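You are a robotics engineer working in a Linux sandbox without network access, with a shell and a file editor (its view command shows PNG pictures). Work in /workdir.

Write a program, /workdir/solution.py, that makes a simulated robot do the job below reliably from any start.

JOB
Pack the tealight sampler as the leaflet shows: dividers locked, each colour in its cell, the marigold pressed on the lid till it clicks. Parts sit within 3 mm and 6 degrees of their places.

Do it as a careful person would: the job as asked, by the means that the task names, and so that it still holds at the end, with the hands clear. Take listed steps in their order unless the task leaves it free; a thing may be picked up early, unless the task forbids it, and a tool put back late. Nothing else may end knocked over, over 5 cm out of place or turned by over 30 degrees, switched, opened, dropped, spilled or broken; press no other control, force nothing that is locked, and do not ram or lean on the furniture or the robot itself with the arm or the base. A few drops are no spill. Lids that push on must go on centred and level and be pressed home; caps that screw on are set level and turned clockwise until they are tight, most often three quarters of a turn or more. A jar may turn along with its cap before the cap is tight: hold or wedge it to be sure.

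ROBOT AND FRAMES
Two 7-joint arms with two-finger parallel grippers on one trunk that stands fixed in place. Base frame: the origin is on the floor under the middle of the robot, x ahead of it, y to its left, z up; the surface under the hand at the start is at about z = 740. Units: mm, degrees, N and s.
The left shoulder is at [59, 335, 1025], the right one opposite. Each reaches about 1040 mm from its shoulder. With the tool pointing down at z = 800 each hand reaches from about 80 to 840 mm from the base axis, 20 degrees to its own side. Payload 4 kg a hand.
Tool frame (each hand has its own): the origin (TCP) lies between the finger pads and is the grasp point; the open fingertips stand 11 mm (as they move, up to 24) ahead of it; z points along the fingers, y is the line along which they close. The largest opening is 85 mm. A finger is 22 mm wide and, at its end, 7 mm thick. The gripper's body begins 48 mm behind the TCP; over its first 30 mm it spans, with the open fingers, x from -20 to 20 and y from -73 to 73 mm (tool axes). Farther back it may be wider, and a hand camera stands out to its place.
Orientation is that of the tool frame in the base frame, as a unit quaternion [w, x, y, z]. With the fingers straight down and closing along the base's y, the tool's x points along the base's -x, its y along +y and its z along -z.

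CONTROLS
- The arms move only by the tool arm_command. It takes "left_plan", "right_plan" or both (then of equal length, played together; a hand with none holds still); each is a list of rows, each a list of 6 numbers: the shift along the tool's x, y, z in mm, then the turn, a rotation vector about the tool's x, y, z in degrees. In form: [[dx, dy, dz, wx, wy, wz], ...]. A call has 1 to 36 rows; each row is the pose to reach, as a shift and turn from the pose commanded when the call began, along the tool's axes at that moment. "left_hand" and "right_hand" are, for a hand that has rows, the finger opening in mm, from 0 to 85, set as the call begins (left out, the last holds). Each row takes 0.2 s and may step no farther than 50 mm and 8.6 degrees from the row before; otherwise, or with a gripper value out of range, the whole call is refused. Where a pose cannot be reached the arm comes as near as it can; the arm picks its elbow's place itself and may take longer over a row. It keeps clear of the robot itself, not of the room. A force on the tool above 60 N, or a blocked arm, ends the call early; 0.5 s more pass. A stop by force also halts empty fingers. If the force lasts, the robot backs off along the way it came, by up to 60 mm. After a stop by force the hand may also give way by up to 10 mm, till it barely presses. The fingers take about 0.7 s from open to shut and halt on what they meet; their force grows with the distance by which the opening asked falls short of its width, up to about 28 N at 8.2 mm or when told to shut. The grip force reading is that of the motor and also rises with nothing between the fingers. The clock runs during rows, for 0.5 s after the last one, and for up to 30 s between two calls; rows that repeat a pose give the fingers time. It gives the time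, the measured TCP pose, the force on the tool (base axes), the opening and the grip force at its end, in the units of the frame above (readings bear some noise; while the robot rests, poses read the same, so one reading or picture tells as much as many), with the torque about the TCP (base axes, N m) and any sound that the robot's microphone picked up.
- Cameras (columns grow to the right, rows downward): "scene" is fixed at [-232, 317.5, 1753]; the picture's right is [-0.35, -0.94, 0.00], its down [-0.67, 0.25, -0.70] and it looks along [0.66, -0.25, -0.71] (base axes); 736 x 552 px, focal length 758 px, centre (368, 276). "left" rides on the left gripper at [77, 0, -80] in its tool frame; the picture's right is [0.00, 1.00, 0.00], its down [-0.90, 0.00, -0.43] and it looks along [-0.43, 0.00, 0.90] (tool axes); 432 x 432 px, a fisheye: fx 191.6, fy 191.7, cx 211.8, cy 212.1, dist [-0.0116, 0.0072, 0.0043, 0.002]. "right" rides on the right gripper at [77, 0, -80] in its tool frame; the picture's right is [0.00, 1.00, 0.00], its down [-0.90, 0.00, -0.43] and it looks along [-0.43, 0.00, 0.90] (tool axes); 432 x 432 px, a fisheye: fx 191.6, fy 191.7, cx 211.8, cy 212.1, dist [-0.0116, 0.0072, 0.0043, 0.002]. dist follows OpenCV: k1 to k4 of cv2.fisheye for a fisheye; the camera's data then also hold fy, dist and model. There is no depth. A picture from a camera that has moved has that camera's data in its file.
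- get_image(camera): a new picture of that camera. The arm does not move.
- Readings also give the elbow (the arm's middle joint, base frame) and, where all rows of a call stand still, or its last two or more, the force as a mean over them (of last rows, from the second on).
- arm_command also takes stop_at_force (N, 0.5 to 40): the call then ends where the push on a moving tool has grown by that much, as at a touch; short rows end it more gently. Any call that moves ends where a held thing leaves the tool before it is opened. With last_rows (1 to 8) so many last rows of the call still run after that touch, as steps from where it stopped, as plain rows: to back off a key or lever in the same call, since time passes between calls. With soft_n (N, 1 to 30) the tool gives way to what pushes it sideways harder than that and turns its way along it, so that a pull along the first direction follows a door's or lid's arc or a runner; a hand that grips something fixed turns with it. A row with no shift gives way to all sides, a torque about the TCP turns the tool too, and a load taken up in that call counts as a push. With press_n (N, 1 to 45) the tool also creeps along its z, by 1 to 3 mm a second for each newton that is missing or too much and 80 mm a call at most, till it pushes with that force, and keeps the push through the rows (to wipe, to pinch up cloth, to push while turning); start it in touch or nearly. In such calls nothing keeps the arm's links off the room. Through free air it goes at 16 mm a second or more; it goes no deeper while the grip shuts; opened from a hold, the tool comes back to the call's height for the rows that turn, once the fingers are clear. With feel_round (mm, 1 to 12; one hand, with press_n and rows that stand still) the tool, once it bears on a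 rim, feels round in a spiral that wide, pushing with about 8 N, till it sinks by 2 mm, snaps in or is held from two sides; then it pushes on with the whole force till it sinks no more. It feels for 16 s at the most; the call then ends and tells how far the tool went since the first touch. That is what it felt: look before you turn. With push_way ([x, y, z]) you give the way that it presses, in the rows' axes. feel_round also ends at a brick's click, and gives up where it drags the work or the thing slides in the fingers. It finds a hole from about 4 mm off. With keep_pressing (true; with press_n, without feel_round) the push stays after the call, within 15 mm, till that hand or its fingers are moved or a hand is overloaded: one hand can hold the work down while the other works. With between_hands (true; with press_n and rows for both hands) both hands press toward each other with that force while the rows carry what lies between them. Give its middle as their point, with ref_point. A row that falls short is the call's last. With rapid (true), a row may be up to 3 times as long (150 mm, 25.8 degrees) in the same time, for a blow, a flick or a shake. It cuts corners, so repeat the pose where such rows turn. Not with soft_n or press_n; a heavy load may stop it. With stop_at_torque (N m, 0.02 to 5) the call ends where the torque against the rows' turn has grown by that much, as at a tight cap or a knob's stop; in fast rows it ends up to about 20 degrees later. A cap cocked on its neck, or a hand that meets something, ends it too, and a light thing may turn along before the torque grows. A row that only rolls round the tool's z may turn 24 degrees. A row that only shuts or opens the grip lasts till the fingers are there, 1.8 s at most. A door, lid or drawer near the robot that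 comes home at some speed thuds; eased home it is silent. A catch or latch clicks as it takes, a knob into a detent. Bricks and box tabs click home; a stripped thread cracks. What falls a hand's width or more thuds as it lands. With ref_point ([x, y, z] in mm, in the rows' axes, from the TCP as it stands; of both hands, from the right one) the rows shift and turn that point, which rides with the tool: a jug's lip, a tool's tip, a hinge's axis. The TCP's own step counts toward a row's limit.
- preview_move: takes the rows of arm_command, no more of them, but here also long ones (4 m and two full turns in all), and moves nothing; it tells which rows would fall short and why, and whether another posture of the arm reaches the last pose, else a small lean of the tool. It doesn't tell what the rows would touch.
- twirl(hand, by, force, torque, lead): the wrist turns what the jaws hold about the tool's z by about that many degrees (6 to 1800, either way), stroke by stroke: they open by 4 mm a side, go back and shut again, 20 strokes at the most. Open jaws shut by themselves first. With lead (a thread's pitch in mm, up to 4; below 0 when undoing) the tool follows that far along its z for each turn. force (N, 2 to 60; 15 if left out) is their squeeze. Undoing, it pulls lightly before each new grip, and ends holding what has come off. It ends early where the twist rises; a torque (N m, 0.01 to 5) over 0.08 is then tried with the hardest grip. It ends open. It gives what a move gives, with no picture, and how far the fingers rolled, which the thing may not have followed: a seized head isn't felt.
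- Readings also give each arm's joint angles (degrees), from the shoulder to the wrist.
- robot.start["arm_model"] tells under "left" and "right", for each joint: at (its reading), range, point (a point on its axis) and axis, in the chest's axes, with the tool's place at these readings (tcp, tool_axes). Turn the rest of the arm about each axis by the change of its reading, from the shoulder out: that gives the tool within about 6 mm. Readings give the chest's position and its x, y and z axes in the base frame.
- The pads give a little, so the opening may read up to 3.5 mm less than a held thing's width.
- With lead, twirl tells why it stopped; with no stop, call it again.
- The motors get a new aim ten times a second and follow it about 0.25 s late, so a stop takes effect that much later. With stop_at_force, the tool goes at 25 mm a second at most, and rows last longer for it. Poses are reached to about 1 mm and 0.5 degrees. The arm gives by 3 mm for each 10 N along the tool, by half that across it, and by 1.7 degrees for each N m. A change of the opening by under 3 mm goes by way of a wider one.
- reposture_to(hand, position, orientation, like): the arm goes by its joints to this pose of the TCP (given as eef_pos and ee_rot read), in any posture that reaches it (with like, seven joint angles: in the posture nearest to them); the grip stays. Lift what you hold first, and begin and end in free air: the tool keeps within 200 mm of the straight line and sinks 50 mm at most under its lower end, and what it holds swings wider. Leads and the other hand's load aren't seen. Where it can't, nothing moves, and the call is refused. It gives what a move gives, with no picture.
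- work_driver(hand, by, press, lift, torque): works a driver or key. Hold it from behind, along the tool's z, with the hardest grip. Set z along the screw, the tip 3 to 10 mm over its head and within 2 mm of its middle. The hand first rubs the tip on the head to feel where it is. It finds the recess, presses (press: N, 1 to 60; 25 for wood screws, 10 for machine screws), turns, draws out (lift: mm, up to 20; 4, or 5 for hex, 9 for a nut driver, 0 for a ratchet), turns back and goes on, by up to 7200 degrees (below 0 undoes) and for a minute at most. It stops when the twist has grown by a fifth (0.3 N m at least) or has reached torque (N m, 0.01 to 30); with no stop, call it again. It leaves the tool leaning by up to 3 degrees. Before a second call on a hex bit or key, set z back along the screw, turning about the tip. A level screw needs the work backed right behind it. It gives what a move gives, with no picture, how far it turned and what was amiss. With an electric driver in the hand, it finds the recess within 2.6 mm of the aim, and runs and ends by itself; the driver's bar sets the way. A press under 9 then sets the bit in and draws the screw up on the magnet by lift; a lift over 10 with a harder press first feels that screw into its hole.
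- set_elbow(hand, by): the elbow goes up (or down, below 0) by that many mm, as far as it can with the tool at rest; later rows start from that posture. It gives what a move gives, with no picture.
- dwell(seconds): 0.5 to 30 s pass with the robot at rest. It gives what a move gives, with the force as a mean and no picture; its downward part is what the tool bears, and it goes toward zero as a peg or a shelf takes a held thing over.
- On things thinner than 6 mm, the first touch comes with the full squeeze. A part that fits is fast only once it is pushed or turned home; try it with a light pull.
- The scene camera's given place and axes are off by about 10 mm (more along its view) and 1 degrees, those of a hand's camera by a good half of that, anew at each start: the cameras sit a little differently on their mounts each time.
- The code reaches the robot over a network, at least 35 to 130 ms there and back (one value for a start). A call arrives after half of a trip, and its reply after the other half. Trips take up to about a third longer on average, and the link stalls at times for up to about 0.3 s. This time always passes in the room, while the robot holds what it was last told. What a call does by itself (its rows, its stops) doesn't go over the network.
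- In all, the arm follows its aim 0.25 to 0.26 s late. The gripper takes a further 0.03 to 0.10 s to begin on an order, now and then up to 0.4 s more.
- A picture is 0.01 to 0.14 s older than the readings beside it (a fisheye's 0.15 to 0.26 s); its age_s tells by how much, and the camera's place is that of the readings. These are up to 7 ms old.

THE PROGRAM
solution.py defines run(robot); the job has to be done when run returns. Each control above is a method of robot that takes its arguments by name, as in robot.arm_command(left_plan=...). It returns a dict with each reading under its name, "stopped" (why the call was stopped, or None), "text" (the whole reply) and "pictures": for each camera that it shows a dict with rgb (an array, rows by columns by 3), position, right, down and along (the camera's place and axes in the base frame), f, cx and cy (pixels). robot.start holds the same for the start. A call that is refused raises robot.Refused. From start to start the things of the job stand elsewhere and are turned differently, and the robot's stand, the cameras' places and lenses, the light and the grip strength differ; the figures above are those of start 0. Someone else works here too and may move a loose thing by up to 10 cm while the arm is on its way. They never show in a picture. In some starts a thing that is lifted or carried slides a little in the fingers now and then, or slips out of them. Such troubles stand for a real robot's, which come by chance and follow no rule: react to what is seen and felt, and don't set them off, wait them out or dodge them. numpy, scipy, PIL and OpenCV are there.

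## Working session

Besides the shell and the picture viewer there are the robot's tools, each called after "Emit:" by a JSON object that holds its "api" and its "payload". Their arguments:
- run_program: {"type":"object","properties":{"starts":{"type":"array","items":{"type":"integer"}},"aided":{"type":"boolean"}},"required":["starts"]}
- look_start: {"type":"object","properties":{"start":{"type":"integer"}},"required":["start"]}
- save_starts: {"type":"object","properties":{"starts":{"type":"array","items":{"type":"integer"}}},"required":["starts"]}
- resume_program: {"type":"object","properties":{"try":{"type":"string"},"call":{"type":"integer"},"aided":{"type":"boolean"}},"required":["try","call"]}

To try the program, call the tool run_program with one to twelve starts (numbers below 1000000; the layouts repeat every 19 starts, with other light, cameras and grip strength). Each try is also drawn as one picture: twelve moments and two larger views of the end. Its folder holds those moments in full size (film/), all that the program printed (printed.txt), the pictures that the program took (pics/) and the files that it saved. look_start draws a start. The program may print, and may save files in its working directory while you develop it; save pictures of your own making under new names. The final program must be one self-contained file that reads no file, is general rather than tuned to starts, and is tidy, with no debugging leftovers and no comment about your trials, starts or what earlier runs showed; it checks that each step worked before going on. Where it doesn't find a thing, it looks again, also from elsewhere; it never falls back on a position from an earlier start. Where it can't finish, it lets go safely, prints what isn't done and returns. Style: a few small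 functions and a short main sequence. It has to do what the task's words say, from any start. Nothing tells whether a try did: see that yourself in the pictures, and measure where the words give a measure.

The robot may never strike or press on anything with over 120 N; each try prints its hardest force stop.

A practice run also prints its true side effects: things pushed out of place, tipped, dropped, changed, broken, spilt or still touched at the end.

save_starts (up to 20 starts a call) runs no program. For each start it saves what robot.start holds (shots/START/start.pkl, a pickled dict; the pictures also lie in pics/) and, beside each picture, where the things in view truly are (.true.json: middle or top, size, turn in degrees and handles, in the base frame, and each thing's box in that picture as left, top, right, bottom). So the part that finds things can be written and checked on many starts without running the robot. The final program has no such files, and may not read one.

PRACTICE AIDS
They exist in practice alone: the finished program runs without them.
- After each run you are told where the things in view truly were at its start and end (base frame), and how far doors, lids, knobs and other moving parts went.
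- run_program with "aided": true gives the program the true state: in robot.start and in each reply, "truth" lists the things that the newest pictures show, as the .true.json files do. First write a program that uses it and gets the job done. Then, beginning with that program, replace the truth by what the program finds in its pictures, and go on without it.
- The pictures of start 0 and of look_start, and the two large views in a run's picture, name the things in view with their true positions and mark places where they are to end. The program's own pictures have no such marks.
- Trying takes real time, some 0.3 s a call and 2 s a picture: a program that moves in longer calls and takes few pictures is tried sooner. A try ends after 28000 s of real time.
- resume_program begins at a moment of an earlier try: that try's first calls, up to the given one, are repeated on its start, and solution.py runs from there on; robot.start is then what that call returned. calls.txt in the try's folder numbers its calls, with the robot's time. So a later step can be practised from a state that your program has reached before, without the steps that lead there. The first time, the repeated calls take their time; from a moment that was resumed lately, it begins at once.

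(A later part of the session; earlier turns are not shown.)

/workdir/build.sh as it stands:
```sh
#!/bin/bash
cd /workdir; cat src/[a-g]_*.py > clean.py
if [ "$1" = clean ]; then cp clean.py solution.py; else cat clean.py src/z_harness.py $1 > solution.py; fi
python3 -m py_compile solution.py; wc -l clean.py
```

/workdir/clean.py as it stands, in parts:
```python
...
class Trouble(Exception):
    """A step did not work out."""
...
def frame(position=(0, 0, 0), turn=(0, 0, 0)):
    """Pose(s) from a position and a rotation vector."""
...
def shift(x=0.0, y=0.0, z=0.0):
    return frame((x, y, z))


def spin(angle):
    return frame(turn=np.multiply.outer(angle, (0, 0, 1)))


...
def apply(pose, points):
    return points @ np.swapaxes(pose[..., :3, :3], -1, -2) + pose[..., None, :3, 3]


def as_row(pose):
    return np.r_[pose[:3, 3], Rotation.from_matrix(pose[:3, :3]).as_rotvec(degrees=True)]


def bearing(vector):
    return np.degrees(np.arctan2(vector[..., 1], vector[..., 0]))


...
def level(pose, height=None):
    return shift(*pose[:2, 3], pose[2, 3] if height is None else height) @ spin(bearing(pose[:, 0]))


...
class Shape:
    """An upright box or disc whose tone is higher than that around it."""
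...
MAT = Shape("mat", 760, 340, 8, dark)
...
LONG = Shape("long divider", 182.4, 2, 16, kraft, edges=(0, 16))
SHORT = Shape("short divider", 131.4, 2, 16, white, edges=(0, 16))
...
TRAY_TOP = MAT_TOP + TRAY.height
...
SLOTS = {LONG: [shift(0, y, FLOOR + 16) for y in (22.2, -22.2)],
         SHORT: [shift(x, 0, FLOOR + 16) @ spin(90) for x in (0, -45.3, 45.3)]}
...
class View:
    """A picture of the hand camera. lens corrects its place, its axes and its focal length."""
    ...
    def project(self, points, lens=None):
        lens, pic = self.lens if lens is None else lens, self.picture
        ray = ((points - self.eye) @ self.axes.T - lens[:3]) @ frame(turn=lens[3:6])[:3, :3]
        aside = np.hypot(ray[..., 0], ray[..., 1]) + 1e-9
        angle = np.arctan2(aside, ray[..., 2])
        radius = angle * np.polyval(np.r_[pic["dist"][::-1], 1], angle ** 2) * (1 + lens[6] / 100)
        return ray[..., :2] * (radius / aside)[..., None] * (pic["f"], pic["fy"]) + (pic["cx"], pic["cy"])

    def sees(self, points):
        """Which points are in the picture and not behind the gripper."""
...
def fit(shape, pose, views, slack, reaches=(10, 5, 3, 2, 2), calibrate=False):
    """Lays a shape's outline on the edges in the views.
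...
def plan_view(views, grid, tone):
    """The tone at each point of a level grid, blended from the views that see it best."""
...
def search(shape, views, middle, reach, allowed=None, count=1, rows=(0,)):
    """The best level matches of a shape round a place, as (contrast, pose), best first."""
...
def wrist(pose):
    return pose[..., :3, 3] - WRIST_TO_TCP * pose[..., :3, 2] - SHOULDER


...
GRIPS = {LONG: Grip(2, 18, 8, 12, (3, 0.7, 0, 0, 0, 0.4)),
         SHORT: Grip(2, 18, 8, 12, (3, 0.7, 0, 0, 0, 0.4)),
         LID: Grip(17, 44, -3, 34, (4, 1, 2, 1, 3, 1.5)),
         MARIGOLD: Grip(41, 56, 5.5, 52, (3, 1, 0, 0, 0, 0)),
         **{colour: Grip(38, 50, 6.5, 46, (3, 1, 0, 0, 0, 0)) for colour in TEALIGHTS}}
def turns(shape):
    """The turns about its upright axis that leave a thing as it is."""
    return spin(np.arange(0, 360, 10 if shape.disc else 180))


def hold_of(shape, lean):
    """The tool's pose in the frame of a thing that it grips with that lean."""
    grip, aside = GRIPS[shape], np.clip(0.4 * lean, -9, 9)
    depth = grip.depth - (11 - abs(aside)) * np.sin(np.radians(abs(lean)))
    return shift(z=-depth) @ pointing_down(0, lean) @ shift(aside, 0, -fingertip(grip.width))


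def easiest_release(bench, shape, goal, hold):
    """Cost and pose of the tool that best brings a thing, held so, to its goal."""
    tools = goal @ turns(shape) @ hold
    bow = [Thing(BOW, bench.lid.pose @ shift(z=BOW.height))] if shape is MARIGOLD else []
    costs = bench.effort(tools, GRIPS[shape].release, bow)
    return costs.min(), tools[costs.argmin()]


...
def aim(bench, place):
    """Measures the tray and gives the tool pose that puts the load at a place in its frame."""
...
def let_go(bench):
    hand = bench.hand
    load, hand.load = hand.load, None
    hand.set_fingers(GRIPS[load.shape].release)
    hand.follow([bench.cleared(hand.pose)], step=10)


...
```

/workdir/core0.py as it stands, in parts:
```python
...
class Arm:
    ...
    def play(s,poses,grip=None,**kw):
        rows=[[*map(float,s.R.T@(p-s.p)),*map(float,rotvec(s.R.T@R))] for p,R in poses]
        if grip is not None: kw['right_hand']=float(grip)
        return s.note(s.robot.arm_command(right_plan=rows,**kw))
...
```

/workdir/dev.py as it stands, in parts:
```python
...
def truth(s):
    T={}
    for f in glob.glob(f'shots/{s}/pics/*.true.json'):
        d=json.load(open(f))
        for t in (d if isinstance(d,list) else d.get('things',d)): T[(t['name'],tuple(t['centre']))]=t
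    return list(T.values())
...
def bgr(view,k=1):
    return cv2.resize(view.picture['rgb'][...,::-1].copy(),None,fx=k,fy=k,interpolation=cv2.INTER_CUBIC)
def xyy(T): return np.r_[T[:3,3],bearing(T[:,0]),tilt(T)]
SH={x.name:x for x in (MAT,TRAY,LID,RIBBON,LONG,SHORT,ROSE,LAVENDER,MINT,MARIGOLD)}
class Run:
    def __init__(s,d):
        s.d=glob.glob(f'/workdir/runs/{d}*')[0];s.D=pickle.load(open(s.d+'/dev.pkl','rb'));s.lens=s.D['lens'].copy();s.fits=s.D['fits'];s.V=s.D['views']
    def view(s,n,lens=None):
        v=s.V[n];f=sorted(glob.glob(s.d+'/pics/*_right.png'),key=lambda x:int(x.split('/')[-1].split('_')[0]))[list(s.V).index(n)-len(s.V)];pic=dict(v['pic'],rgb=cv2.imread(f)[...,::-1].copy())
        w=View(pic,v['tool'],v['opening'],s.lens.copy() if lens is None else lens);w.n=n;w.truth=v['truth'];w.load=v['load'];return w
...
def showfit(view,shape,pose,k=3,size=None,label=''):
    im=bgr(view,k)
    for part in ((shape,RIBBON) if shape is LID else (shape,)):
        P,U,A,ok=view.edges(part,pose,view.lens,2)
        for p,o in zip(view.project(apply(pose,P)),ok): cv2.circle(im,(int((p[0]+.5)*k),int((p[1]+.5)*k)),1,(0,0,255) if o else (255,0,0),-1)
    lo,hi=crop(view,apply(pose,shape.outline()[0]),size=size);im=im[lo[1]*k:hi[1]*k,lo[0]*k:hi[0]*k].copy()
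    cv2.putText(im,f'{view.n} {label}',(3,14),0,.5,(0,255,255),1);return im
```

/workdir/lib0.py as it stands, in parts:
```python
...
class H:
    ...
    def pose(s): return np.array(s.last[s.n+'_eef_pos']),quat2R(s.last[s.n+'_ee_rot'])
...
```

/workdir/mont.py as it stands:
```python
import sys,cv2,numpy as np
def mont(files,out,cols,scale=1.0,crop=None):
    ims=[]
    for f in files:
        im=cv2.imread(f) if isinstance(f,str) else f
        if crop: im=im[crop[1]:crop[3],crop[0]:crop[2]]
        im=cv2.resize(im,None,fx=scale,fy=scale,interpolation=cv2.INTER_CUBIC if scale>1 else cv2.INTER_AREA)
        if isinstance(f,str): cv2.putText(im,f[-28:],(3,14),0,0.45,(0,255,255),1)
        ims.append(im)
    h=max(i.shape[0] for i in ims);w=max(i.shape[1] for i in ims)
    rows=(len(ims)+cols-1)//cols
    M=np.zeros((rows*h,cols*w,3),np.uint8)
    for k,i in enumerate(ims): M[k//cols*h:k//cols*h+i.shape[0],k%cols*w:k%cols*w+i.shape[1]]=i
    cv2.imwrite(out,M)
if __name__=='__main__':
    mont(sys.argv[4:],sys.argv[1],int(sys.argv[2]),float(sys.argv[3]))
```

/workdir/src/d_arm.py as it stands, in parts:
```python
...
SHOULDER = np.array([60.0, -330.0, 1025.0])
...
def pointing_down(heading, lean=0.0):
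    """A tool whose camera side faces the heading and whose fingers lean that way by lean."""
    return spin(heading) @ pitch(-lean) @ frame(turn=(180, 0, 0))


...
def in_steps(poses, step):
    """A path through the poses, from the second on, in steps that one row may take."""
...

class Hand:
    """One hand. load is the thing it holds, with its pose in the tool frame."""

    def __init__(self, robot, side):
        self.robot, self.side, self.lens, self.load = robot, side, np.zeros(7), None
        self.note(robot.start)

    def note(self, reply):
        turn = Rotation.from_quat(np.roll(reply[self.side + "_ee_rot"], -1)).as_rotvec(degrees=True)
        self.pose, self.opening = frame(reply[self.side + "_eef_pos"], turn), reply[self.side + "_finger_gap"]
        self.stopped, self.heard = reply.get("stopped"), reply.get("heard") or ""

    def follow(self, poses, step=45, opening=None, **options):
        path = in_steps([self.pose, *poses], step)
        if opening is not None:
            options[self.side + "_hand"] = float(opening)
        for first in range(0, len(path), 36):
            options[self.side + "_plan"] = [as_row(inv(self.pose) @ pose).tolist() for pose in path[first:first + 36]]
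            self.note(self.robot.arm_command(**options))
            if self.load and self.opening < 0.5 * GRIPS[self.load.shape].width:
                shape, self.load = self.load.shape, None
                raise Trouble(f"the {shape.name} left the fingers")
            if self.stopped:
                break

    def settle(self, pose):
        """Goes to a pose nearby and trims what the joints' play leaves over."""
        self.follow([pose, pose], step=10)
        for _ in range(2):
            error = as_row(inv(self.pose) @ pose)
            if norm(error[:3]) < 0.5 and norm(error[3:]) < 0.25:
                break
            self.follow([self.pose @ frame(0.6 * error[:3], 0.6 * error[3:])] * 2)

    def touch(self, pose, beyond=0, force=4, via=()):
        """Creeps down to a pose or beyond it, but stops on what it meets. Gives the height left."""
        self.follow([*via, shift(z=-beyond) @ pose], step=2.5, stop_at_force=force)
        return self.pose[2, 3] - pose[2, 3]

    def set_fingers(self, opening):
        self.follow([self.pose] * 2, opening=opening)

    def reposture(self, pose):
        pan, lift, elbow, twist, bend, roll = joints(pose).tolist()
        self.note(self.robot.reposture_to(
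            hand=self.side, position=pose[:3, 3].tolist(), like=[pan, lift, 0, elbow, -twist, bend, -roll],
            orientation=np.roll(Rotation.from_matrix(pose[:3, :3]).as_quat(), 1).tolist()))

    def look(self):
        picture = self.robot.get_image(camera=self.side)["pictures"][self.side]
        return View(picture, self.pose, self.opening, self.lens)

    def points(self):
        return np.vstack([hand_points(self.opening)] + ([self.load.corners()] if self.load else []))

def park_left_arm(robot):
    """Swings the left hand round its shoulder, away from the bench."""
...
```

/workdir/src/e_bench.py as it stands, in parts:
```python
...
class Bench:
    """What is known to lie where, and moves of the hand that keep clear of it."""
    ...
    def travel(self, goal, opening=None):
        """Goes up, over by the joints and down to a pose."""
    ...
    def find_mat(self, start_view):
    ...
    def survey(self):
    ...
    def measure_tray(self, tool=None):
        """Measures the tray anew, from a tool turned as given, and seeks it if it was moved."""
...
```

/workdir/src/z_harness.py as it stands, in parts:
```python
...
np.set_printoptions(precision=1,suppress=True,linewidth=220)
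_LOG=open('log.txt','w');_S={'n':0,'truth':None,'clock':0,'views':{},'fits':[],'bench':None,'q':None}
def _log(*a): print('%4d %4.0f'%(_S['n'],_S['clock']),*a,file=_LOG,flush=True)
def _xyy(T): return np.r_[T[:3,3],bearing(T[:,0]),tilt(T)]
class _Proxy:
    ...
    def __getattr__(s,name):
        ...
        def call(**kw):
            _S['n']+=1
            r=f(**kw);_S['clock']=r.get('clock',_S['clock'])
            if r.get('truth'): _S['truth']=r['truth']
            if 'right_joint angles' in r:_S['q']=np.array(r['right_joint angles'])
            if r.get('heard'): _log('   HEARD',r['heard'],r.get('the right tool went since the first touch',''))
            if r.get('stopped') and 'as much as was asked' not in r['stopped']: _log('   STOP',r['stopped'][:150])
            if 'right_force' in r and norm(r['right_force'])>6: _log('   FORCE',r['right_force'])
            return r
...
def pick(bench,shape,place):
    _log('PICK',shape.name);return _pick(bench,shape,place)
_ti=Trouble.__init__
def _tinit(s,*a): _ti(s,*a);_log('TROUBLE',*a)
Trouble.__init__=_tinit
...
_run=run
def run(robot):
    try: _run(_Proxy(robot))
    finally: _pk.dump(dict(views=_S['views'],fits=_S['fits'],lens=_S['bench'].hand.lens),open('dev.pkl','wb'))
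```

```bash
cd /workdir && cat > t6.py <<'E'
from dev import *
R=Run('018_start12')
f=[f for f in R.fits if f['who']=='calibrate'][0];T=f['out']
out=[]
best=[]
for n in R.V:
    if n>60: break
    v=R.view(n)
    for sx in(-1,1):
        P=apply(T,np.array([[sx*92,0,-5.]]))
        if v.sees(P)[0]: best.append((norm(P[0]-v.eye),n,sx))
best.sort();print(best[:8])
for d,n,sx in best[:4]:
    v=R.view(n);u=v.project(apply(T,np.array([[sx*90,0,-5.]])))[0].astype(int)
    im=bgr(v,1)[max(u[1]-45,0):u[1]+45,max(u[0]-45,0):u[0]+45];out.append(cv2.resize(im,(400,400),interpolation=cv2.INTER_CUBIC))
cv2.imwrite('m.png',np.hstack(out))
E
python3 t6.py
```

```text
[(np.float64(150.079429976056), 32, -1), (np.float64(162.12446504547486), 24, -1), (np.float64(177.4965227147202), 18, -1), (np.float64(182.19593958505223), 18, 1), (np.float64(183.07626316142898), 46, -1), (np.float64(183.18444741819232), 20, -1), (np.float64(188.60361425347318), 16, -1), (np.float64(191.5465823365318), 16, 1)]
```

View /workdir/m.png

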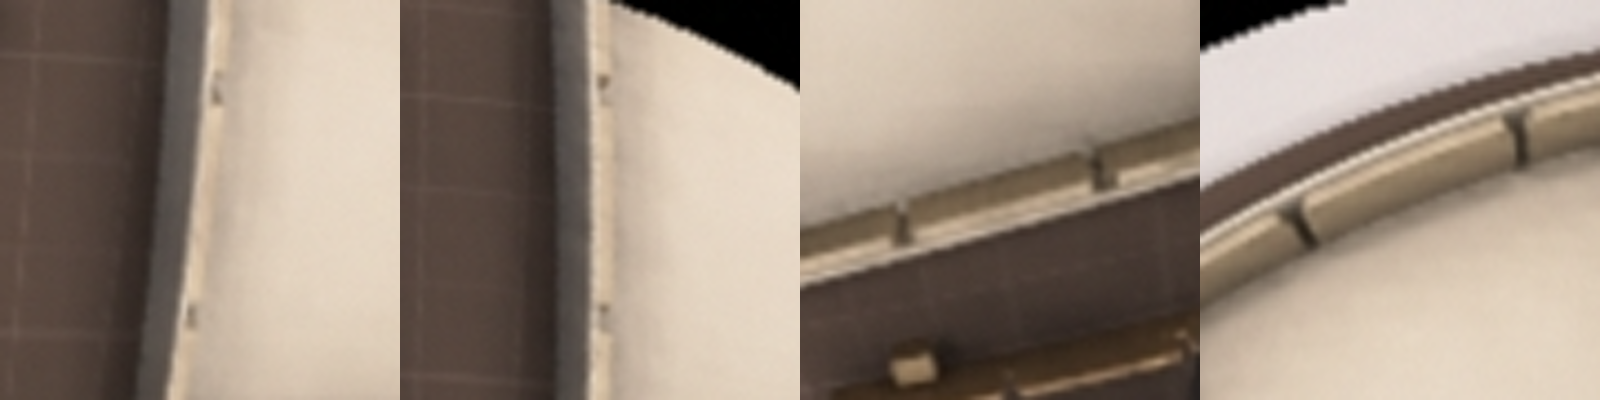

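```bash
cd /workdir && python3 - <<'E'
p='src/d_arm.py';s=open(p).read()
a=s.index('class Hand:');b=s.index('    def set_fingers')
s=s[:a]+'''class Hand:
    """One hand. pose is where it reads, aim where it is without the joints' play.

    load is the thing it holds, with its pose in the tool frame.
    """

    def __init__(self, robot, side):
        self.robot, self.side, self.lens, self.load = robot, side, np.zeros(7), None
        self.note(robot.start)

    def note(self, reply, wanted=None):
        turn = Rotation.from_quat(np.roll(reply[self.side + "_ee_rot"], -1)).as_rotvec(degrees=True)
        self.pose = self.aim = frame(reply[self.side + "_eef_pos"], turn)
        self.opening, self.angles = reply[self.side + "_finger_gap"], reply[self.side + "_joint angles"]
        self.stopped, self.heard = reply.get("stopped"), reply.get("heard") or ""
        if wanted is not None and not self.stopped:
            error = as_row(inv(wanted) @ self.pose)
            if norm(error[:3]) < 2 and norm(error[3:]) < 0.6:
                self.aim = wanted @ frame(0.4 * error[:3], 0.4 * error[3:])

    def follow(self, poses, step=45, opening=None, **options):
        path = in_steps([self.aim, *poses], step)
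        if opening is not None:
            options[self.side + "_hand"] = float(opening)
        for first in range(0, len(path), 36):
            part = path[first:first + 36]
            options[self.side + "_plan"] = [as_row(inv(self.aim) @ pose).tolist() for pose in part]
            self.note(self.robot.arm_command(**options), part[-1])
            if self.load and self.opening < 0.5 * GRIPS[self.load.shape].width:
                shape, self.load = self.load.shape, None
                raise Trouble(f"the {shape.name} left the fingers")
            if self.stopped:
                break

    def settle(self, pose):
        self.follow([pose, pose], step=10)

    def touch(self, pose, beyond=0, force=4, via=()):
        """Creeps down to a pose or beyond it, but stops on what it meets. Gives the height left."""
        self.follow([*via, shift(z=-beyond) @ pose], step=2.5, stop_at_force=force)
        return self.pose[2, 3] - pose[2, 3]

    def press(self, force, sways, **options):
        """Presses straight down while the tool sways by the given shifts."""
        self.follow(frame(sways) @ self.aim, press_n=force, push_way=(-self.aim[2, :3]).tolist(), **options)

'''+s[b:]
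s=s.replace("self.follow([self.pose] * 2, opening=opening)","self.follow([self.aim] * 2, opening=opening)")
open(p,'w').write(s)
p='src/z_harness.py';s=open(p).read()
s=s.replace("""            if r.get('truth')""","""            _S['calls'].append((_S['n'],name,{k:(v[-1] if k.endswith('plan') else v) for k,v in kw.items()},{k:v for k,v in r.items() if k not in('pictures','truth')}))
            if r.get('truth')""")
s=s.replace("'bench':None,","'bench':None,'calls':[],")
s=s.replace("dict(views=_S['views'],","dict(calls=_S['calls'],views=_S['views'],")
s=s.replace("_log('TROUBLE',*a)","_log('TROUBLE',*a,_S['q'].round().astype(int))")
s=s.replace("def run(robot):\n    try: _run(","print=lambda *a,_p=print,**k:_p(*a,**k) if k else _log('PRINT',*a)\ndef run(robot):\n    try: _run(")
s=s.replace("    finally: _pk","    except Exception: _log('CRASH',_tb.format_exc()[-900:])\n    finally: _pk")
s=s.replace("def _log(*a): print(","_print=print\ndef _log(*a): _print(")
open(p,'w').write(s)
E
cat > x2.py <<'E'
def _begin(robot):
    bench = Bench(robot);hand = bench.hand
    start_view = View(robot.start["pictures"]["right"], hand.pose, hand.opening, hand.lens)
    park_left_arm(robot);bench.find_mat(start_view)
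    hand.reposture(shift(*SHOULDER) @ spin(bearing(hand.pose[:3, 3] - SHOULDER)) @ shift(400, 0, 40) @ pointing_down(0))
    bench.survey();return bench
def trial(bench,place,strategy,dx,dy):
    hand=bench.hand
    load=hand.load
    bench.measure_tray(easiest_release(bench, load.shape, bench.tray.pose @ place, inv(load.pose))[1])
    home=easiest_release(bench, load.shape, bench.tray.pose @ place, inv(load.pose))[1]
    across=home[:3,1];along=np.cross(across,(0,0,-1));tr=bench.tray.pose
    home=frame(dx*along+dy*across)@home
    bench.travel(shift(z=21)@home);t0=_S['clock'];L=[]
    left=lambda:L.append(round(hand.pose[2,3]-home[2,3],1))
    if strategy=='A':
        k=np.arange(30);amp=np.interp(k,(0,3,20,29),(0,1.5,3,0))
        sw=np.outer(amp*np.sin(k*2*np.pi/12),along)+np.outer(np.minimum(amp,1.2)*np.sin(k*2*np.pi/5),across)
        hand.press(2.5,sw);left()
    if strategy=='C':
        hand.press(8,np.zeros((4,3)),feel_round=3);left()
    if L[-1]<12: hand.touch(home,8,12);left()
    _log('NOTE',load.shape.name[:5],strategy,dx,dy,L,'t %.0f'%(_S['clock']-t0),_S['calls'][-1][3]['right_force'])
    return L[-1]<2
def _run(robot):
    bench=_begin(robot);hand=bench.hand
    for shape,slot,tests in ((LONG,SLOTS[LONG][0],[]),(LONG,SLOTS[LONG][1],[(s,x,y) for s in 'A' for x,y in((2,0),(-2,0),(0,1.8),(0,-1.8),(1.5,1.2))]),(SHORT,SLOTS[SHORT][1],[(s,x,y) for s in 'AC' for x,y in((0,0),(2,0),(-2,0),(0,1.8),(0,-1.8),(1.5,1.2))])):
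        pick(bench,shape,slot)
        for t in tests:
            trial(bench,slot,*t);hand.follow([shift(z=25)@hand.aim],step=3)
        for i in range(3):
            if trial(bench,slot,'A',0,0):break
        let_go(bench)
E
./build.sh x2.py
```

```text
915 clean.py
```

Emit:
{"api": "run_program", "payload": {"starts": [2], "aided": true}}

```text
start 2: the program ran to its end; ended at 444 s after 172 calls; force stops 0; side effects: none; picture: runs/020_start2/film.png
truly, at the start (base frame, mm): sampler tray middle [454.0, -450.0, 758.0], turned -90.0 degrees; long divider middle [284.0, -450.0, 760.0], turned -90.0 degrees; long divider middle [324.0, -450.0, 760.0], turned -90.0 degrees; short divider middle [319.0, -623.0, 760.0], turned 0.0 degrees; short divider middle [319.0, -665.0, 760.0], turned 0.0 degrees; short divider middle [319.0, -707.0, 760.0], turned 0.0 degrees; rose tealight middle [577.0, -196.0, 756.0], turned 118.0 degrees; lavender tealight middle [488.0, -261.0, 756.0], turned 69.0 degrees; mint tealight middle [441.0, -166.0, 756.0], turned 102.0 degrees; rose tealight middle [217.0, -344.0, 753.0], turned -141.0 degrees; lavender tealight middle [518.0, -87.0, 756.0], turned -70.0 degrees; mint tealight middle [293.0, -94.0, 756.0], turned 86.0 degrees; mint tealight middle [225.0, -142.0, 756.0], turned -23.0 degrees; lavender tealight middle [325.0, -296.0, 756.0], turned 97.0 degrees; rose tealight middle [326.0, -233.0, 756.0], turned 24.0 degrees; mint tealight middle [232.0, -416.0, 756.0], turned 123.0 degrees
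truly, at the end (base frame, mm): sampler tray middle [462.0, -451.0, 758.0], turned -90.0 degrees; long divider middle [485.0, -450.0, 759.0], turned -89.0 degrees; long divider middle [440.0, -451.0, 759.0], turned -90.0 degrees; short divider middle [463.0, -496.0, 759.0], turned 1.0 degrees; short divider middle [319.0, -665.0, 760.0], turned 0.0 degrees; short divider middle [319.0, -707.0, 760.0], turned 0.0 degrees; rose tealight middle [577.0, -196.0, 756.0], turned 118.0 degrees; lavender tealight middle [488.0, -261.0, 756.0], turned 69.0 degrees; mint tealight middle [441.0, -166.0, 756.0], turned 102.0 degrees; rose tealight middle [216.0, -344.0, 753.0], turned -142.0 degrees; lavender tealight middle [518.0, -87.0, 756.0], turned -70.0 degrees; mint tealight middle [293.0, -94.0, 756.0], turned 86.0 degrees; mint tealight middle [223.0, -142.0, 755.0], turned -22.0 degrees; lavender tealight middle [325.0, -296.0, 756.0], turned 97.0 degrees; rose tealight middle [326.0, -233.0, 756.0], turned 24.0 degrees; mint tealight middle [232.0, -416.0, 756.0], turned 123.0 degrees
```

```bash
cd /workdir && grep -aE "NOTE|TROUBLE|CRASH|Error|STOP|measure_tray" runs/020*/log.txt | cut -c1-130 | sed 's/vs true.*//'
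```

```text
  33   90   fit measure_tray tray q1.00 [ 454 -450  769   90    0] d [ 0.1 -0.4 -0. ] 
  36  101 NOTE long  A 0 0 [np.float64(0.0), np.float64(0.0)] t 8 [-0.6, 0.2, 1.5]
  49  119   fit measure_tray tray q1.00 [ 455 -450  769   91    0] d [ 0.  -0.4  0.2] 
  52  129 NOTE long  A 2 0 [np.float64(0.1), np.float64(0.1)] t 8 [-0.9, -0.2, 0.9]
  55  134   fit measure_tray tray q1.00 [ 455 -452  769   91    0] d [-1.7  0.   0.2] 
  58  144 NOTE long  A -2 0 [np.float64(1.6), np.float64(-0.1)] t 8 [-0.8, 0.3, -0.1]
  61  149   fit measure_tray tray q1.00 [ 454 -450  769   91    0] d [2.  0.4 0.4] 
  64  159 NOTE long  A 0 1.8 [np.float64(-0.1), np.float64(-0.1)] t 8 [-0.5, 0.3, 1.4]
  67  164   fit measure_tray tray q1.00 [ 453 -449  769   92    0] d [0.4 1.4 0.5] 
  70  174 NOTE long  A 0 -1.8 [np.float64(1.6), np.float64(-0.2)] t 8 [-1.0, 0.1, 1.2]
  73  179   fit measure_tray tray q0.98 [ 455 -449  769   92    0] d [ 0.4 -2.1  0.2] 
  76  189 NOTE long  A 1.5 1.2 [np.float64(0.0), np.float64(0.0)] t 8 [0.0, -0.1, 1.5]
  79  194   fit measure_tray tray q1.00 [ 454 -450  769   92    0] d [-1.   1.4  0.1] 
  82  204 NOTE long  A 0 0 [np.float64(0.0), np.float64(0.0)] t 8 [1.3, 0.6, 0.8]
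  95  224   fit measure_tray tray q1.00 [ 453 -449  769   92    0] d [0.4 0.5 0.3] 
  98  234 NOTE short A 0 0 [np.float64(0.2), np.float64(0.0)] t 8 [-0.4, 0.4, 1.4]
 101  239   fit measure_tray tray q1.00 [ 453 -449  769   92    0] d [ 0.5  0.6 -0.1] 
 104  249 NOTE short A 2 0 [np.float64(0.6), np.float64(0.3)] t 8 [-0.3, -0.1, 1.4]
 107  254   fit measure_tray tray q1.00 [ 454 -449  769   93    0] d [ 0.  -1.6  0.7] 
 110  264 NOTE short A -2 0 [np.float64(4.3), np.float64(0.3)] t 8 [0.2, -0.1, 0.7]
 113  269   fit measure_tray tray q1.00 [ 452 -449  769   92    0] d [ 0.3  2.  -0.7] 
 116  279 NOTE short A 0 1.8 [np.float64(2.8), np.float64(2.7)] t 8 [-1.9, -0.2, 0.7]
 119  284   fit measure_tray tray q1.00 [ 453 -451  769   92    0] d [-2.5 -0.3  0.1] 
 122  294 NOTE short A 0 -1.8 [np.float64(10.2), np.float64(9.9)] t 8 [-0.5, 0.5, 2.4]
 125  299   fit measure_tray tray q1.00 [ 452 -452  769   92    0] d [-0.5  0.2  0. ] 
 128  309 NOTE short A 1.5 1.2 [np.float64(2.3), np.float64(2.3)] t 8 [-0.6, 0.3, 0.6]
 131  314   fit measure_tray tray q1.00 [ 454 -453  769   93    0] d [-1.2 -1.3  0.4] 
 134  336 NOTE short C 0 0 [np.float64(1.4), np.float64(1.5)] t 20 [-0.2, -0.1, 0.1]
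 137  340   fit measure_tray tray q0.99 [ 457 -451  769   93    0] d [ 1.2 -3.5 -0.3] 
 139  345    STOP stopped in row 4 (right hand): it sank and bears again, or is held from two sides; the commanded pose is now the
 140  346 NOTE short C 2 0 [np.float64(11.2), np.float64(11.0)] t 4 [-0.7, 0.2, 2.1]
 143  351   fit measure_tray tray q1.00 [ 458 -452  769   93    0] d [-0.2 -0.7  0.1] 
 146  373 NOTE short C -2 0 [np.float64(-0.2), np.float64(-0.2)] t 19 [-1.0, -0.5, 0.8]
 149  377   fit measure_tray tray q1.00 [ 457 -452  769   92    0] d [-0.4  0.5 -1. ] 
 151  384    STOP stopped in row 4 (right hand): it sank and bears again, or is held from two sides; the commanded pose is now the
 152  386 NOTE short C 0 1.8 [np.float64(-0.2), np.float64(-0.2)] t 6 [0.4, -0.3, 1.1]
 155  390   fit measure_tray tray q1.00 [ 458 -452  769   92    0] d [-0.2 -0.4  0.3] 
 157  398    STOP stopped in row 4 (right hand): it sank and bears again, or is held from two sides; the commanded pose is now the
 158  399 NOTE short C 0 -1.8 [np.float64(-0.7), np.float64(-0.7)] t 7 [0.2, 1.0, 1.4]
 161  404   fit measure_tray tray q1.00 [ 457 -453  769   92    0] d [-0.3  0.9 -0.3] 
 164  426 NOTE short C 1.5 1.2 [np.float64(-0.9), np.float64(-1.0)] t 20 [-1.1, -0.3, 0.3]
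 167  431   fit measure_tray tray q0.99 [ 462 -451  769   91    0] d [ 1.8 -5.4 -0.9] 
 170  441 NOTE short A 0 0 [np.float64(-1.0), np.float64(-1.0)] t 8 [0.2, -0.1, 0.5]
```

```bash
cd /workdir && cat > t7.py <<'E'
from dev import *
for name in sys.argv[1:]:
  for d in sorted(glob.glob(f'runs/{name}*')):
    R=Run(d[5:]);out=[];cnt=0
    if R.d!='/workdir/'+d: R=Run.__new__(Run);R.D=pickle.load(open(d+'/dev.pkl','rb'));R.V=R.D['views']
    prev=None
    for n,v in R.V.items():
        if not v['load']: prev=None;continue
        sh=SH[v['load'][0]];L=[t for t in v['truth'] if sh.name in t['name']]
        if not L: continue
        c=(v['tool']@v['load'][1]@shift(z=-sh.height/2))[:3,3];t=min(L,key=lambda t:norm(t['centre']-c))
        if norm(t['centre']-c)>25: continue
        loc=(inv(v['tool'])@np.r_[t['centre'],1])[:3];e=v['tool'][:3,:3].T@(t['centre']-c);cnt+=1
        if (prev is None and norm(e)>2.8) or (prev is not None and norm(loc-prev)>1.9) or t['tilt']>3 and prev is not None: out.append(f"{n}:{sh.name[:4]}{'*' if prev is None else ''}{(e if prev is None else loc-prev).round(0)}t{t['tilt']}")
        prev=loc
    print(d,cnt,*out)
E
python3 t7.py 016 018; grep -a -B7 -A1 "not gripped well" runs/018_start9/log.txt | cut -c1-170; grep -a -B3 "not where it was" runs/018_start9/log.txt | cut -c1-170 | grep -a fit; grep -a -B3 -m1 "met something" runs/018_start12/log.txt | cut -c1-170;  grep -a -B4 -m2 "met something" runs/018_start5/log.txt | cut -c1-170; grep -a -B2 "marigold is not" runs/018_start12/log.txt | cut -c1-170 | head -3
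```

```text
runs/016_start11 17
runs/016_start4 2
runs/018_start1 18
runs/018_start12 35 200:rose[ 0. -1. -1.]t8 292:lave[-0. -0. -0.]t4
runs/018_start2 13
runs/018_start3 18
runs/018_start5 28
runs/018_start9 30 445:mint*[ 1.  0. -4.]t27
 201  344 PICK rose tealight
 201  344   plan lean 15 skew 0 span 487 effort 0.1
 203  349   fit measure rose  q0.94 [342 123 763   0   0] d [-1.   0.1] vs true [34.2 72.1 -0.5] yaw 0.0 tilt 0 
 203  349   plan lean 15 skew 0 span 487 effort 0.0
 205  351   fit measure rose  q0.79 [342 123 763  10   0] d [ 0.1 -0.4] vs true [34.4 71.7 -0.5] yaw 0.0 tilt 0 
 209  356   touch 4 left 0.1  err [ 0.2  0.2 -0.1 -0.2  0.1  0.1] gap 50.5 q [ 18  99   0  29 -54]
 210  357    FORCE [-0.3, -7.1, 15.3]
 210  357 TROUBLE the rose tealight was not gripped well
 221  375   search rose tealight 0.25(345,139) 0.23(307,49) 0.03(535,-183) 0.03(465,-81) 0.02(567,181) 0.02(631,43)
 145  260   fit measure rose  q0.29 [463 102 763   0   0] d [-0.5 -1.2] vs true [ 0.6 -0.2 -0.5] yaw 0.0 tilt 0 
 246  424   fit measure rose  q0.25 [308  51 763   0   0] d [-0.8 -0.3] vs true [ 0.4 -0.4 -0.5] yaw 0.0 tilt 0 
 260  457   fit measure rose  q0.29 [308  51 763   0   0] d [-0.7 -0.2] vs true [ 0.5 -0.3 -0.5] yaw 0.0 tilt 0 
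 274  491   fit measure rose  q0.19 [308  51 763   0   0] d [-0.7 -0.1] vs true [ 0.5 -0.2 -0.5] yaw 0.0 tilt 0 
 482  782   fit measure lid q0.28 [ 920 -219  764  135    0] d [ 5.6  6.   2.   0.2 -0.1 -0.2]  
 495  810   fit measure lid q0.31 [ 921 -218  764  135    0] d [ 5.8  5.   2.4  0.2 -0.4 -0.1]  
 508  838   fit measure lid q0.27 [ 921 -218  763  135    0] d [ 5.8  4.6  1.4  0.2  0.3 -0.2]  
 510  842   fit measure lid q0.26 [ 923 -218  764  135    2] d [ 4.1  3.3  1.6  0.2 -1.9  0. ]  
 523  870   fit measure lid q0.25 [ 921 -218  763  135    0] d [ 6.3  4.4  1.3  0.2  0.4 -0.1]  
 536  899   fit measure lid q0.26 [ 921 -218  763  135    0] d [ 6.1  4.6  1.3  0.2  0.4 -0.1]  
 324  543   plan lean -5 skew 0 span 388 effort 0.0
 326  546   fit measure laven q0.50 [303 -54 763 -10   0] d [ 0.1 -0. ] vs true [-188.8  258.6   -3.5] yaw 0.0 tilt 0 
 330  551   touch 4 left 6.3 stopped err [-0.6 -0.4 -6.3 -0.2 -0.   0.2] gap 50.3 q [-44 117  41  39 -95]
 330  551 TROUBLE the fingers met something on their way to the lavender tealight
 355  649   fit measure laven q0.77 [ 216 -333  755    0    0] d [ 1.2 -0.4] vs true [-1.2  0.  -5.5] yaw 0.0 tilt 17 
 355  649   plan lean -25 skew 0 span 290 effort 0.1
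 357  651   fit measure laven q0.76 [ 215 -333  762    0   13] d [ -0.6  -0.3   7.2  -0.3 -13.4] vs true [-0.1 -0.3  1.9] yaw 0.0 tilt 17 
 361  658   touch 4 left 7.8  err [ 2.9 -0.6 -8.5  0.1 -3.8  0.3] gap 49.9 q [175 145  10  24  -4]
 361  658 TROUBLE the fingers met something on their way to the lavender tealight
--
 374  687   fit measure laven q0.77 [ 215 -333  755    0    0] d [ 0.8 -0.4] vs true [-1.5  0.  -5.5] yaw 0.0 tilt 17 
 374  687   plan lean -25 skew 0 span 289 effort 0.1
 376  690   fit measure laven q0.77 [ 215 -333  762    0   13] d [ -0.7  -0.1   6.9  -0.2 -12.8] vs true [-0.5 -0.1  1.6] yaw 0.0 tilt 17 
 380  694   touch 4 left 9.9  err [  2.8   0.1 -10.8  -0.1  -2.9  -0. ] gap 50.0 q [175 145  10  24  -4]
 380  694 TROUBLE the fingers met something on their way to the lavender tealight
 483  776   plan lean 0 skew 0 span 401 effort 0.1
 485  778   fit measure marig q0.23 [ 412 -512  755    0    0] d [-1.3 -2.4]  
 485  778 TROUBLE the marigold is not where it was
```

```bash
cd /workdir && sed -i "s#s.d=glob.glob(f'/workdir/runs/{d}\*')\[0\]#s.d=sorted(glob.glob(f'/workdir/runs/{d}*'))[0]#" dev.py && cat > t6.py <<'E'
from dev import *
def sf(R,n,name,k=2,size=(190,190),i=0):
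    f=[f for f in R.fits if f['views'][-1]==n and f['shape'].startswith(name)][i]
    return cv2.resize(showfit(R.view(n),SH[f['shape']],f['out'],k,size,'%.2f'%f['q']),(380,380))
R=Run('018_start9');S=Run('018_start12')
ims=[sf(R,246,'rose',4,(95,95)),sf(R,482,'lid',2,(260,260)),sf(R,205,'rose',3,(130,130)),sf(R,445,'mint',3,(130,130)),sf(S,485,'mari',4,(95,95)),sf(S,326,'lav',3,(130,130))]
ims+=[cv2.resize(bgr(S.view(n)),(380,380)) for n in (481,333)]
mont(ims,'m.png',4)
E
python3 t6.py; grep -a -A7 "^ 43[0-9].*PICK" runs/018_start9/log.txt | cut -c1-150
```

```text
 433  703 PICK mint tealight
 433  703   plan lean 10 skew 0 span 597 effort 0.0
 435  707   fit measure mint  q0.60 [406 188 763   0   0] d [-1.2 -0.7] vs true [-1.   1.3  0.5] yaw 0.0 tilt 26 
 435  707   plan lean 10 skew 0 span 598 effort 0.0
 437  710   fit measure mint  q0.74 [406 188 759   0   9] d [ 0.1 -0.2 -3.9 -9.1  0.1] vs true [-0.9 -0.1 -3.4] yaw 0.0 tilt 26 
 441  714   touch 4 left -0.3  err [-0.4  0.2  0.3 -0.1  0.1 -0. ] gap 50.3 q [ 25  60 -10  64 -55]
 445  719   fit measure_load mint  q0.53 [403 188 815   0   9] d [-1.9 -1.3] vs true [-2.6 -1.8 -3.5] yaw 0.0 tilt 27 
 446  722    STOP stopped in row 15 (right hand): the held thing left the tool; the commanded pose is now the measured one
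```

View /workdir/m.png

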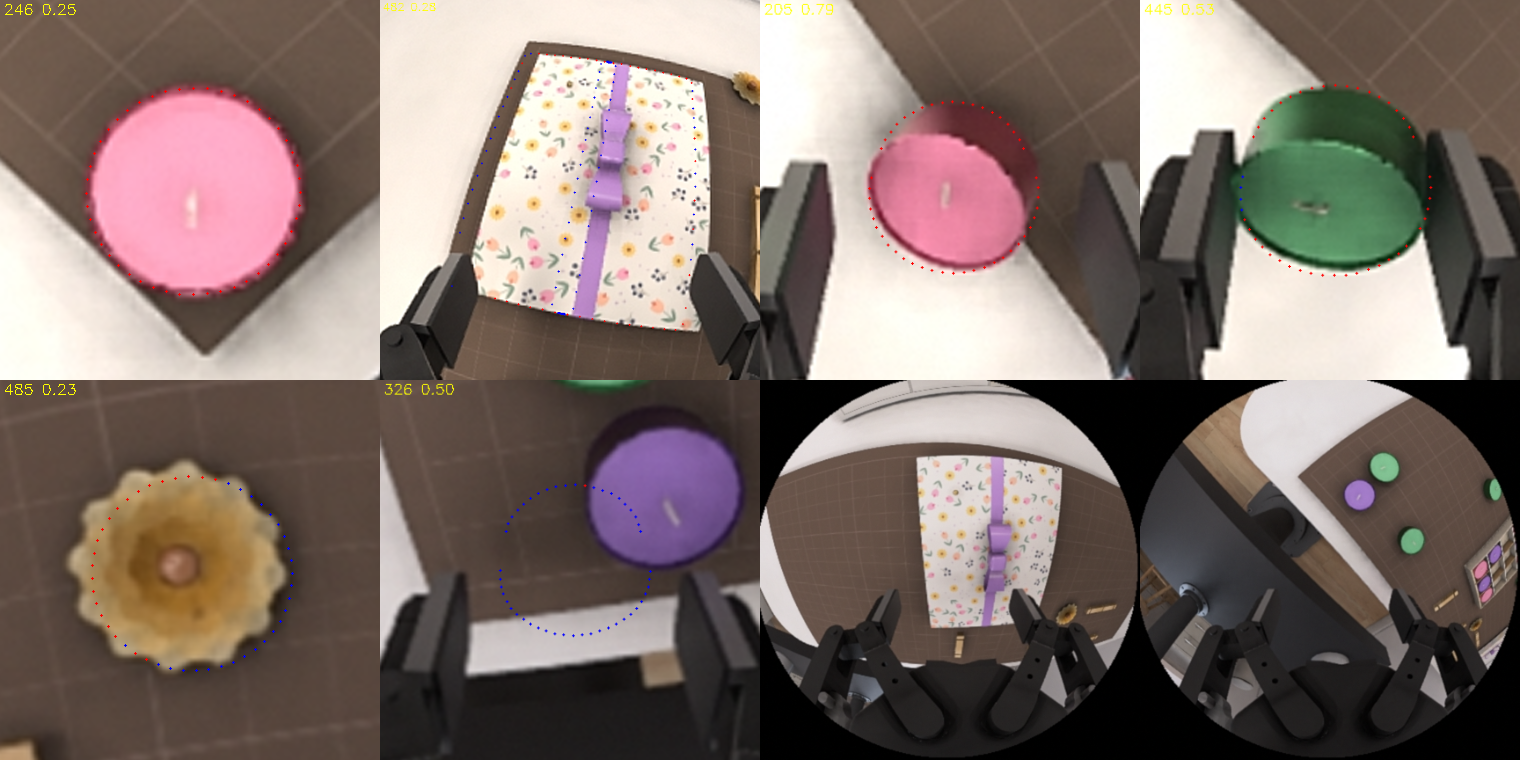

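```bash
cd /workdir && cat > t6.py <<'E'
from dev import *
for s in (0,7,8,9,11,16,17,10):
    t=[t for t in truth(s) if 'tray' in t['name']][0];T=shift(*t['centre'][:2],TRAY_TOP)@spin(t['yaw'])
    row=[]
    for sh,slots in SLOTS.items():
        for sl in slots:
            c=[(norm(wrist(T@sl@tu@hold_of(sh,l))),l) for l in range(0,60,5) for tu in turns(sh)]
            ok=[x for x in c if x[0]<715];row.append('%4.0f/%2d'%(min(ok,key=lambda x:x[1]) if ok else min(c)))
    print(s,t['centre'][:2],t['yaw'],'rel %.0f'%(t['yaw']-bearing(T[:3,3]-SHOULDER)),*row)
E
python3 t6.py
```

```text
0 [710.0, -68.0] -45.0 rel -67  715/ 5  684/ 0  704/ 0  688/ 0  699/ 5
7 [694.0, 35.0] 50.0 rel 20  702/ 5  693/10  710/15  692/ 0  733/45
8 [713.0, 64.0] 13.0 rel -18  697/15  707/10  725/45  714/ 5  771/45
9 [710.0, -68.0] -45.0 rel -67  715/ 5  684/ 0  704/ 0  688/ 0  699/ 5
11 [733.0, -53.0] -27.0 rel -49  715/10  714/ 0  711/ 5  702/ 0  704/15
16 [733.0, -42.0] 138.0 rel 115  704/ 5  710/25  711/ 5  708/10  692/ 5
17 [743.0, -71.0] 125.0 rel 104  712/ 0  730/35  707/ 5  695/10  697/ 5
10 [504.0, 0.0] -90.0 rel -127  575/ 0  540/ 0  557/ 0  585/ 0  532/ 0
```

```bash
cd /workdir && cat > t6.py <<'E'
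from dev import *
ims=[]
FOOT=Shape('foot',400,6,0,dark)
for name in ('018_start1','018_start2','018_start3','018_start5','018_start9','018_start12'):
    R=Run(name)
    f=[f for f in R.fits if f['who']=='survey'][0]
    M=f['out'];views=[R.view(n) for n in f['views']]
    for sh in (MAT,Shape('m',760,340,8,dark,edges=(8,)),Shape('m',756,338,8,dark,edges=(8,)),Shape('m',764,342,8,dark,edges=(8,))):
        T,q=fit(sh,M,views,(10,10,0,0,0,3));print('%.1f %.1f %.1f q%.2f |'%(*xyy(T)[[0,1,3]],q),end=' ')
    tr=[t['centre'] for t in R.V[f['views'][1]]['truth'] if 'long' in t['name']]
    print(np.mean(apply(inv(T),np.array(tr)),0)[:2])
    xs,ys=np.meshgrid(np.arange(-480,480,1.8),np.arange(420,130,-1.8))
    G=apply(M,np.stack([xs,ys,0*xs-8],-1).reshape(-1,3)).reshape(*xs.shape,3)
    im=np.dstack([plan_view(views,G,lambda c,k=k:c[...,k]) for k in (2,1,0)]).clip(0,255).astype(np.uint8).copy()
    ims.append(im)
mont(ims,'m.png',3)
E
python3 t6.py
```

```text
407.9 -459.6 -89.9 q0.51 | 407.9 -459.6 -89.9 q0.51 | 409.4 -461.6 -89.9 q0.51 | 406.8 -457.7 -89.9 q0.51 | [  -7.88 -102.79]
405.7 -458.2 -89.9 q0.42 | 405.7 -458.2 -89.9 q0.42 | 407.0 -460.4 -89.9 q0.41 | 404.8 -454.1 -89.8 q0.50 | [  -4.45 -100.8 ]
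457.5 -459.2 -90.0 q0.52 | 457.5 -459.2 -90.0 q0.52 | 458.5 -461.1 -89.9 q0.53 | 456.3 -457.3 -89.9 q0.66 | [  -7.42 -102.29]
407.7 -459.6 -90.1 q0.51 | 407.7 -459.6 -90.1 q0.51 | 409.2 -461.4 -90.0 q0.51 | 406.5 -457.5 -90.0 q0.51 | [  -7.43 -102.55]
670.9 -94.7 -44.9 q0.53 | 670.9 -94.7 -44.9 q0.53 | 670.0 -91.9 -44.9 q0.49 | 671.5 -97.0 -44.9 q0.51 | [   6.57 -102.23]
457.6 -390.1 -90.0 q0.60 | 457.6 -390.1 -90.0 q0.60 | 458.7 -387.8 -90.0 q0.63 | 456.5 -391.8 -90.0 q0.65 | [   8.17 -102.53]
```

View /workdir/m.png

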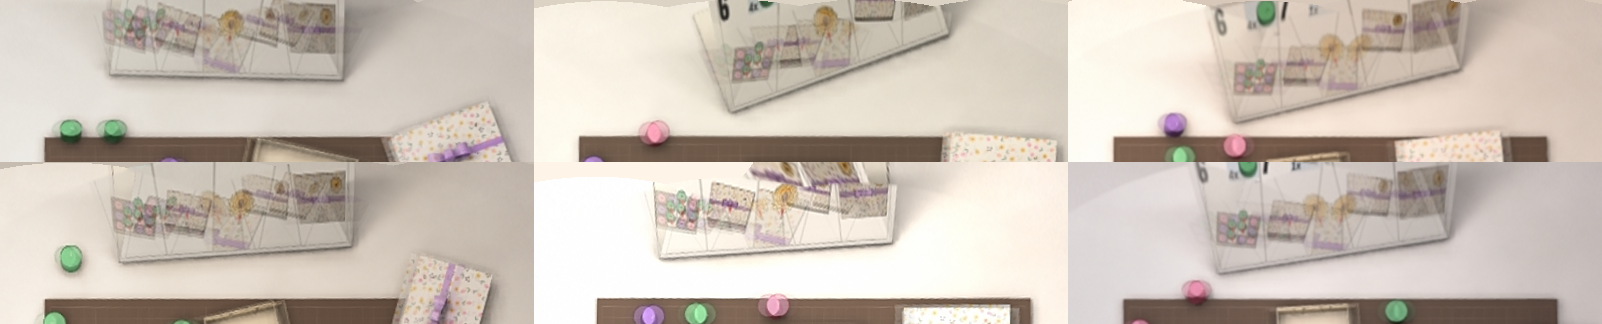

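```bash
cd /workdir && cat > t6.py <<'E'
from dev import *
ims=[]
FOOT=Shape('foot',420,5,0,dark)
for name in ('018_start1','018_start2','018_start3','018_start5','018_start9','018_start12','020_start2'):
    R=Run(name)
    f=[f for f in R.fits if f['who']=='survey'][0]
    M=f['out'];views=[R.view(n) for n in f['views']]
    best=max([(fit(Shape('m',l,w,8,dark),M,views,(10,10,0,0,0,3))[1],l,w) for l in (776,780,784) for w in (352,356,360)])
    T,q=fit(Shape('m',780,356,8,dark),M,views,(10,10,0,0,0,3));print(best,xyy(T),q,end=' ')
    t0=time.time()
    m=search(FOOT,views,level(T@shift(0,290),742),190,lambda p:apply(inv(T),p)[...,1]>205,count=3)
    print([('%.3f'%c,xyy(inv(T)@p)[[0,1,3]].round()) for c,p in m],'%.1fs'%(time.time()-t0))
    xs,ys=np.meshgrid(np.arange(-480,480,1.8),np.arange(420,130,-1.8))
    G=apply(T,np.stack([xs,ys,0*xs-6],-1).reshape(-1,3)).reshape(*xs.shape,3)
    im=np.dstack([plan_view(views,G,lambda c,k=k:c[...,k]) for k in (2,1,0)]).clip(0,255).astype(np.uint8).copy()
    for p in apply(inv(T)@m[0][1],np.array([[-210.,0,0],[210,0,0]])): cv2.circle(im,(int((p[0]+480)/1.8),int((420-p[1])/1.8)),3,(0,0,255),-1)
    ims.append(im)
mont(ims[:6],'m.png',3)
E
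python3 t6.py
```

```text
(np.float64(0.6939890710382514), 780, 352) [ 400.91 -450.41  748.    -90.01    0.  ] 0.6740331491712708 [('0.150', array([ -56.,  286., -180.])), ('0.147', array([ -88.,  286., -180.])), ('0.142', array([-119.,  286., -180.]))] 1.2s
(np.float64(0.572972972972973), 780, 352) [ 399.14 -450.75  748.    -89.82    0.  ] 0.5405405405405406 [('0.188', array([  90.,  295., -159.])), ('0.180', array([ 125.,  308., -159.])), ('0.177', array([  55.,  282., -159.]))] 0.8s
(np.float64(0.7213114754098361), 776, 356) [ 450.34 -450.41  748.    -89.91    0.  ] 0.6830601092896175 [('0.177', array([  26.,  251., -168.])), ('0.165', array([  58.,  257., -168.])), ('0.164', array([  -5.,  245., -168.]))] 0.8s
(np.float64(0.7158469945355191), 780, 360) [ 400.38 -450.31  748.    -89.94    0.  ] 0.6813186813186813 [('0.196', array([ -56.,  257., -177.])), ('0.185', array([ -15.,  261., -177.])), ('0.167', array([ -97.,  254., -177.]))] 0.9s
(np.float64(0.6871508379888268), 784, 360) [ 667.56 -102.51  748.    -44.94    0.  ] 0.5193370165745856 [('0.259', array([ -74.,  264., -177.])), ('0.255', array([ -40.,  266., -177.])), ('0.243', array([  -7.,  268., -177.]))] 0.8s
(np.float64(0.6833333333333333), 780, 360) [ 450.2  -399.72  748.    -89.96    0.  ] 0.6666666666666666 [('0.220', array([  -2.,  257., -171.])), ('0.200', array([ -40.,  251., -171.])), ('0.198', array([  36.,  264., -171.]))] 0.9s
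(np.float64(0.6141304347826086), 780, 352) [ 399.7  -451.25  748.    -89.74    0.  ] 0.5869565217391305 [('0.193', array([  90.,  295., -159.])), ('0.183', array([ 125.,  307., -159.])), ('0.180', array([  55.,  282., -159.]))] 0.9s
```

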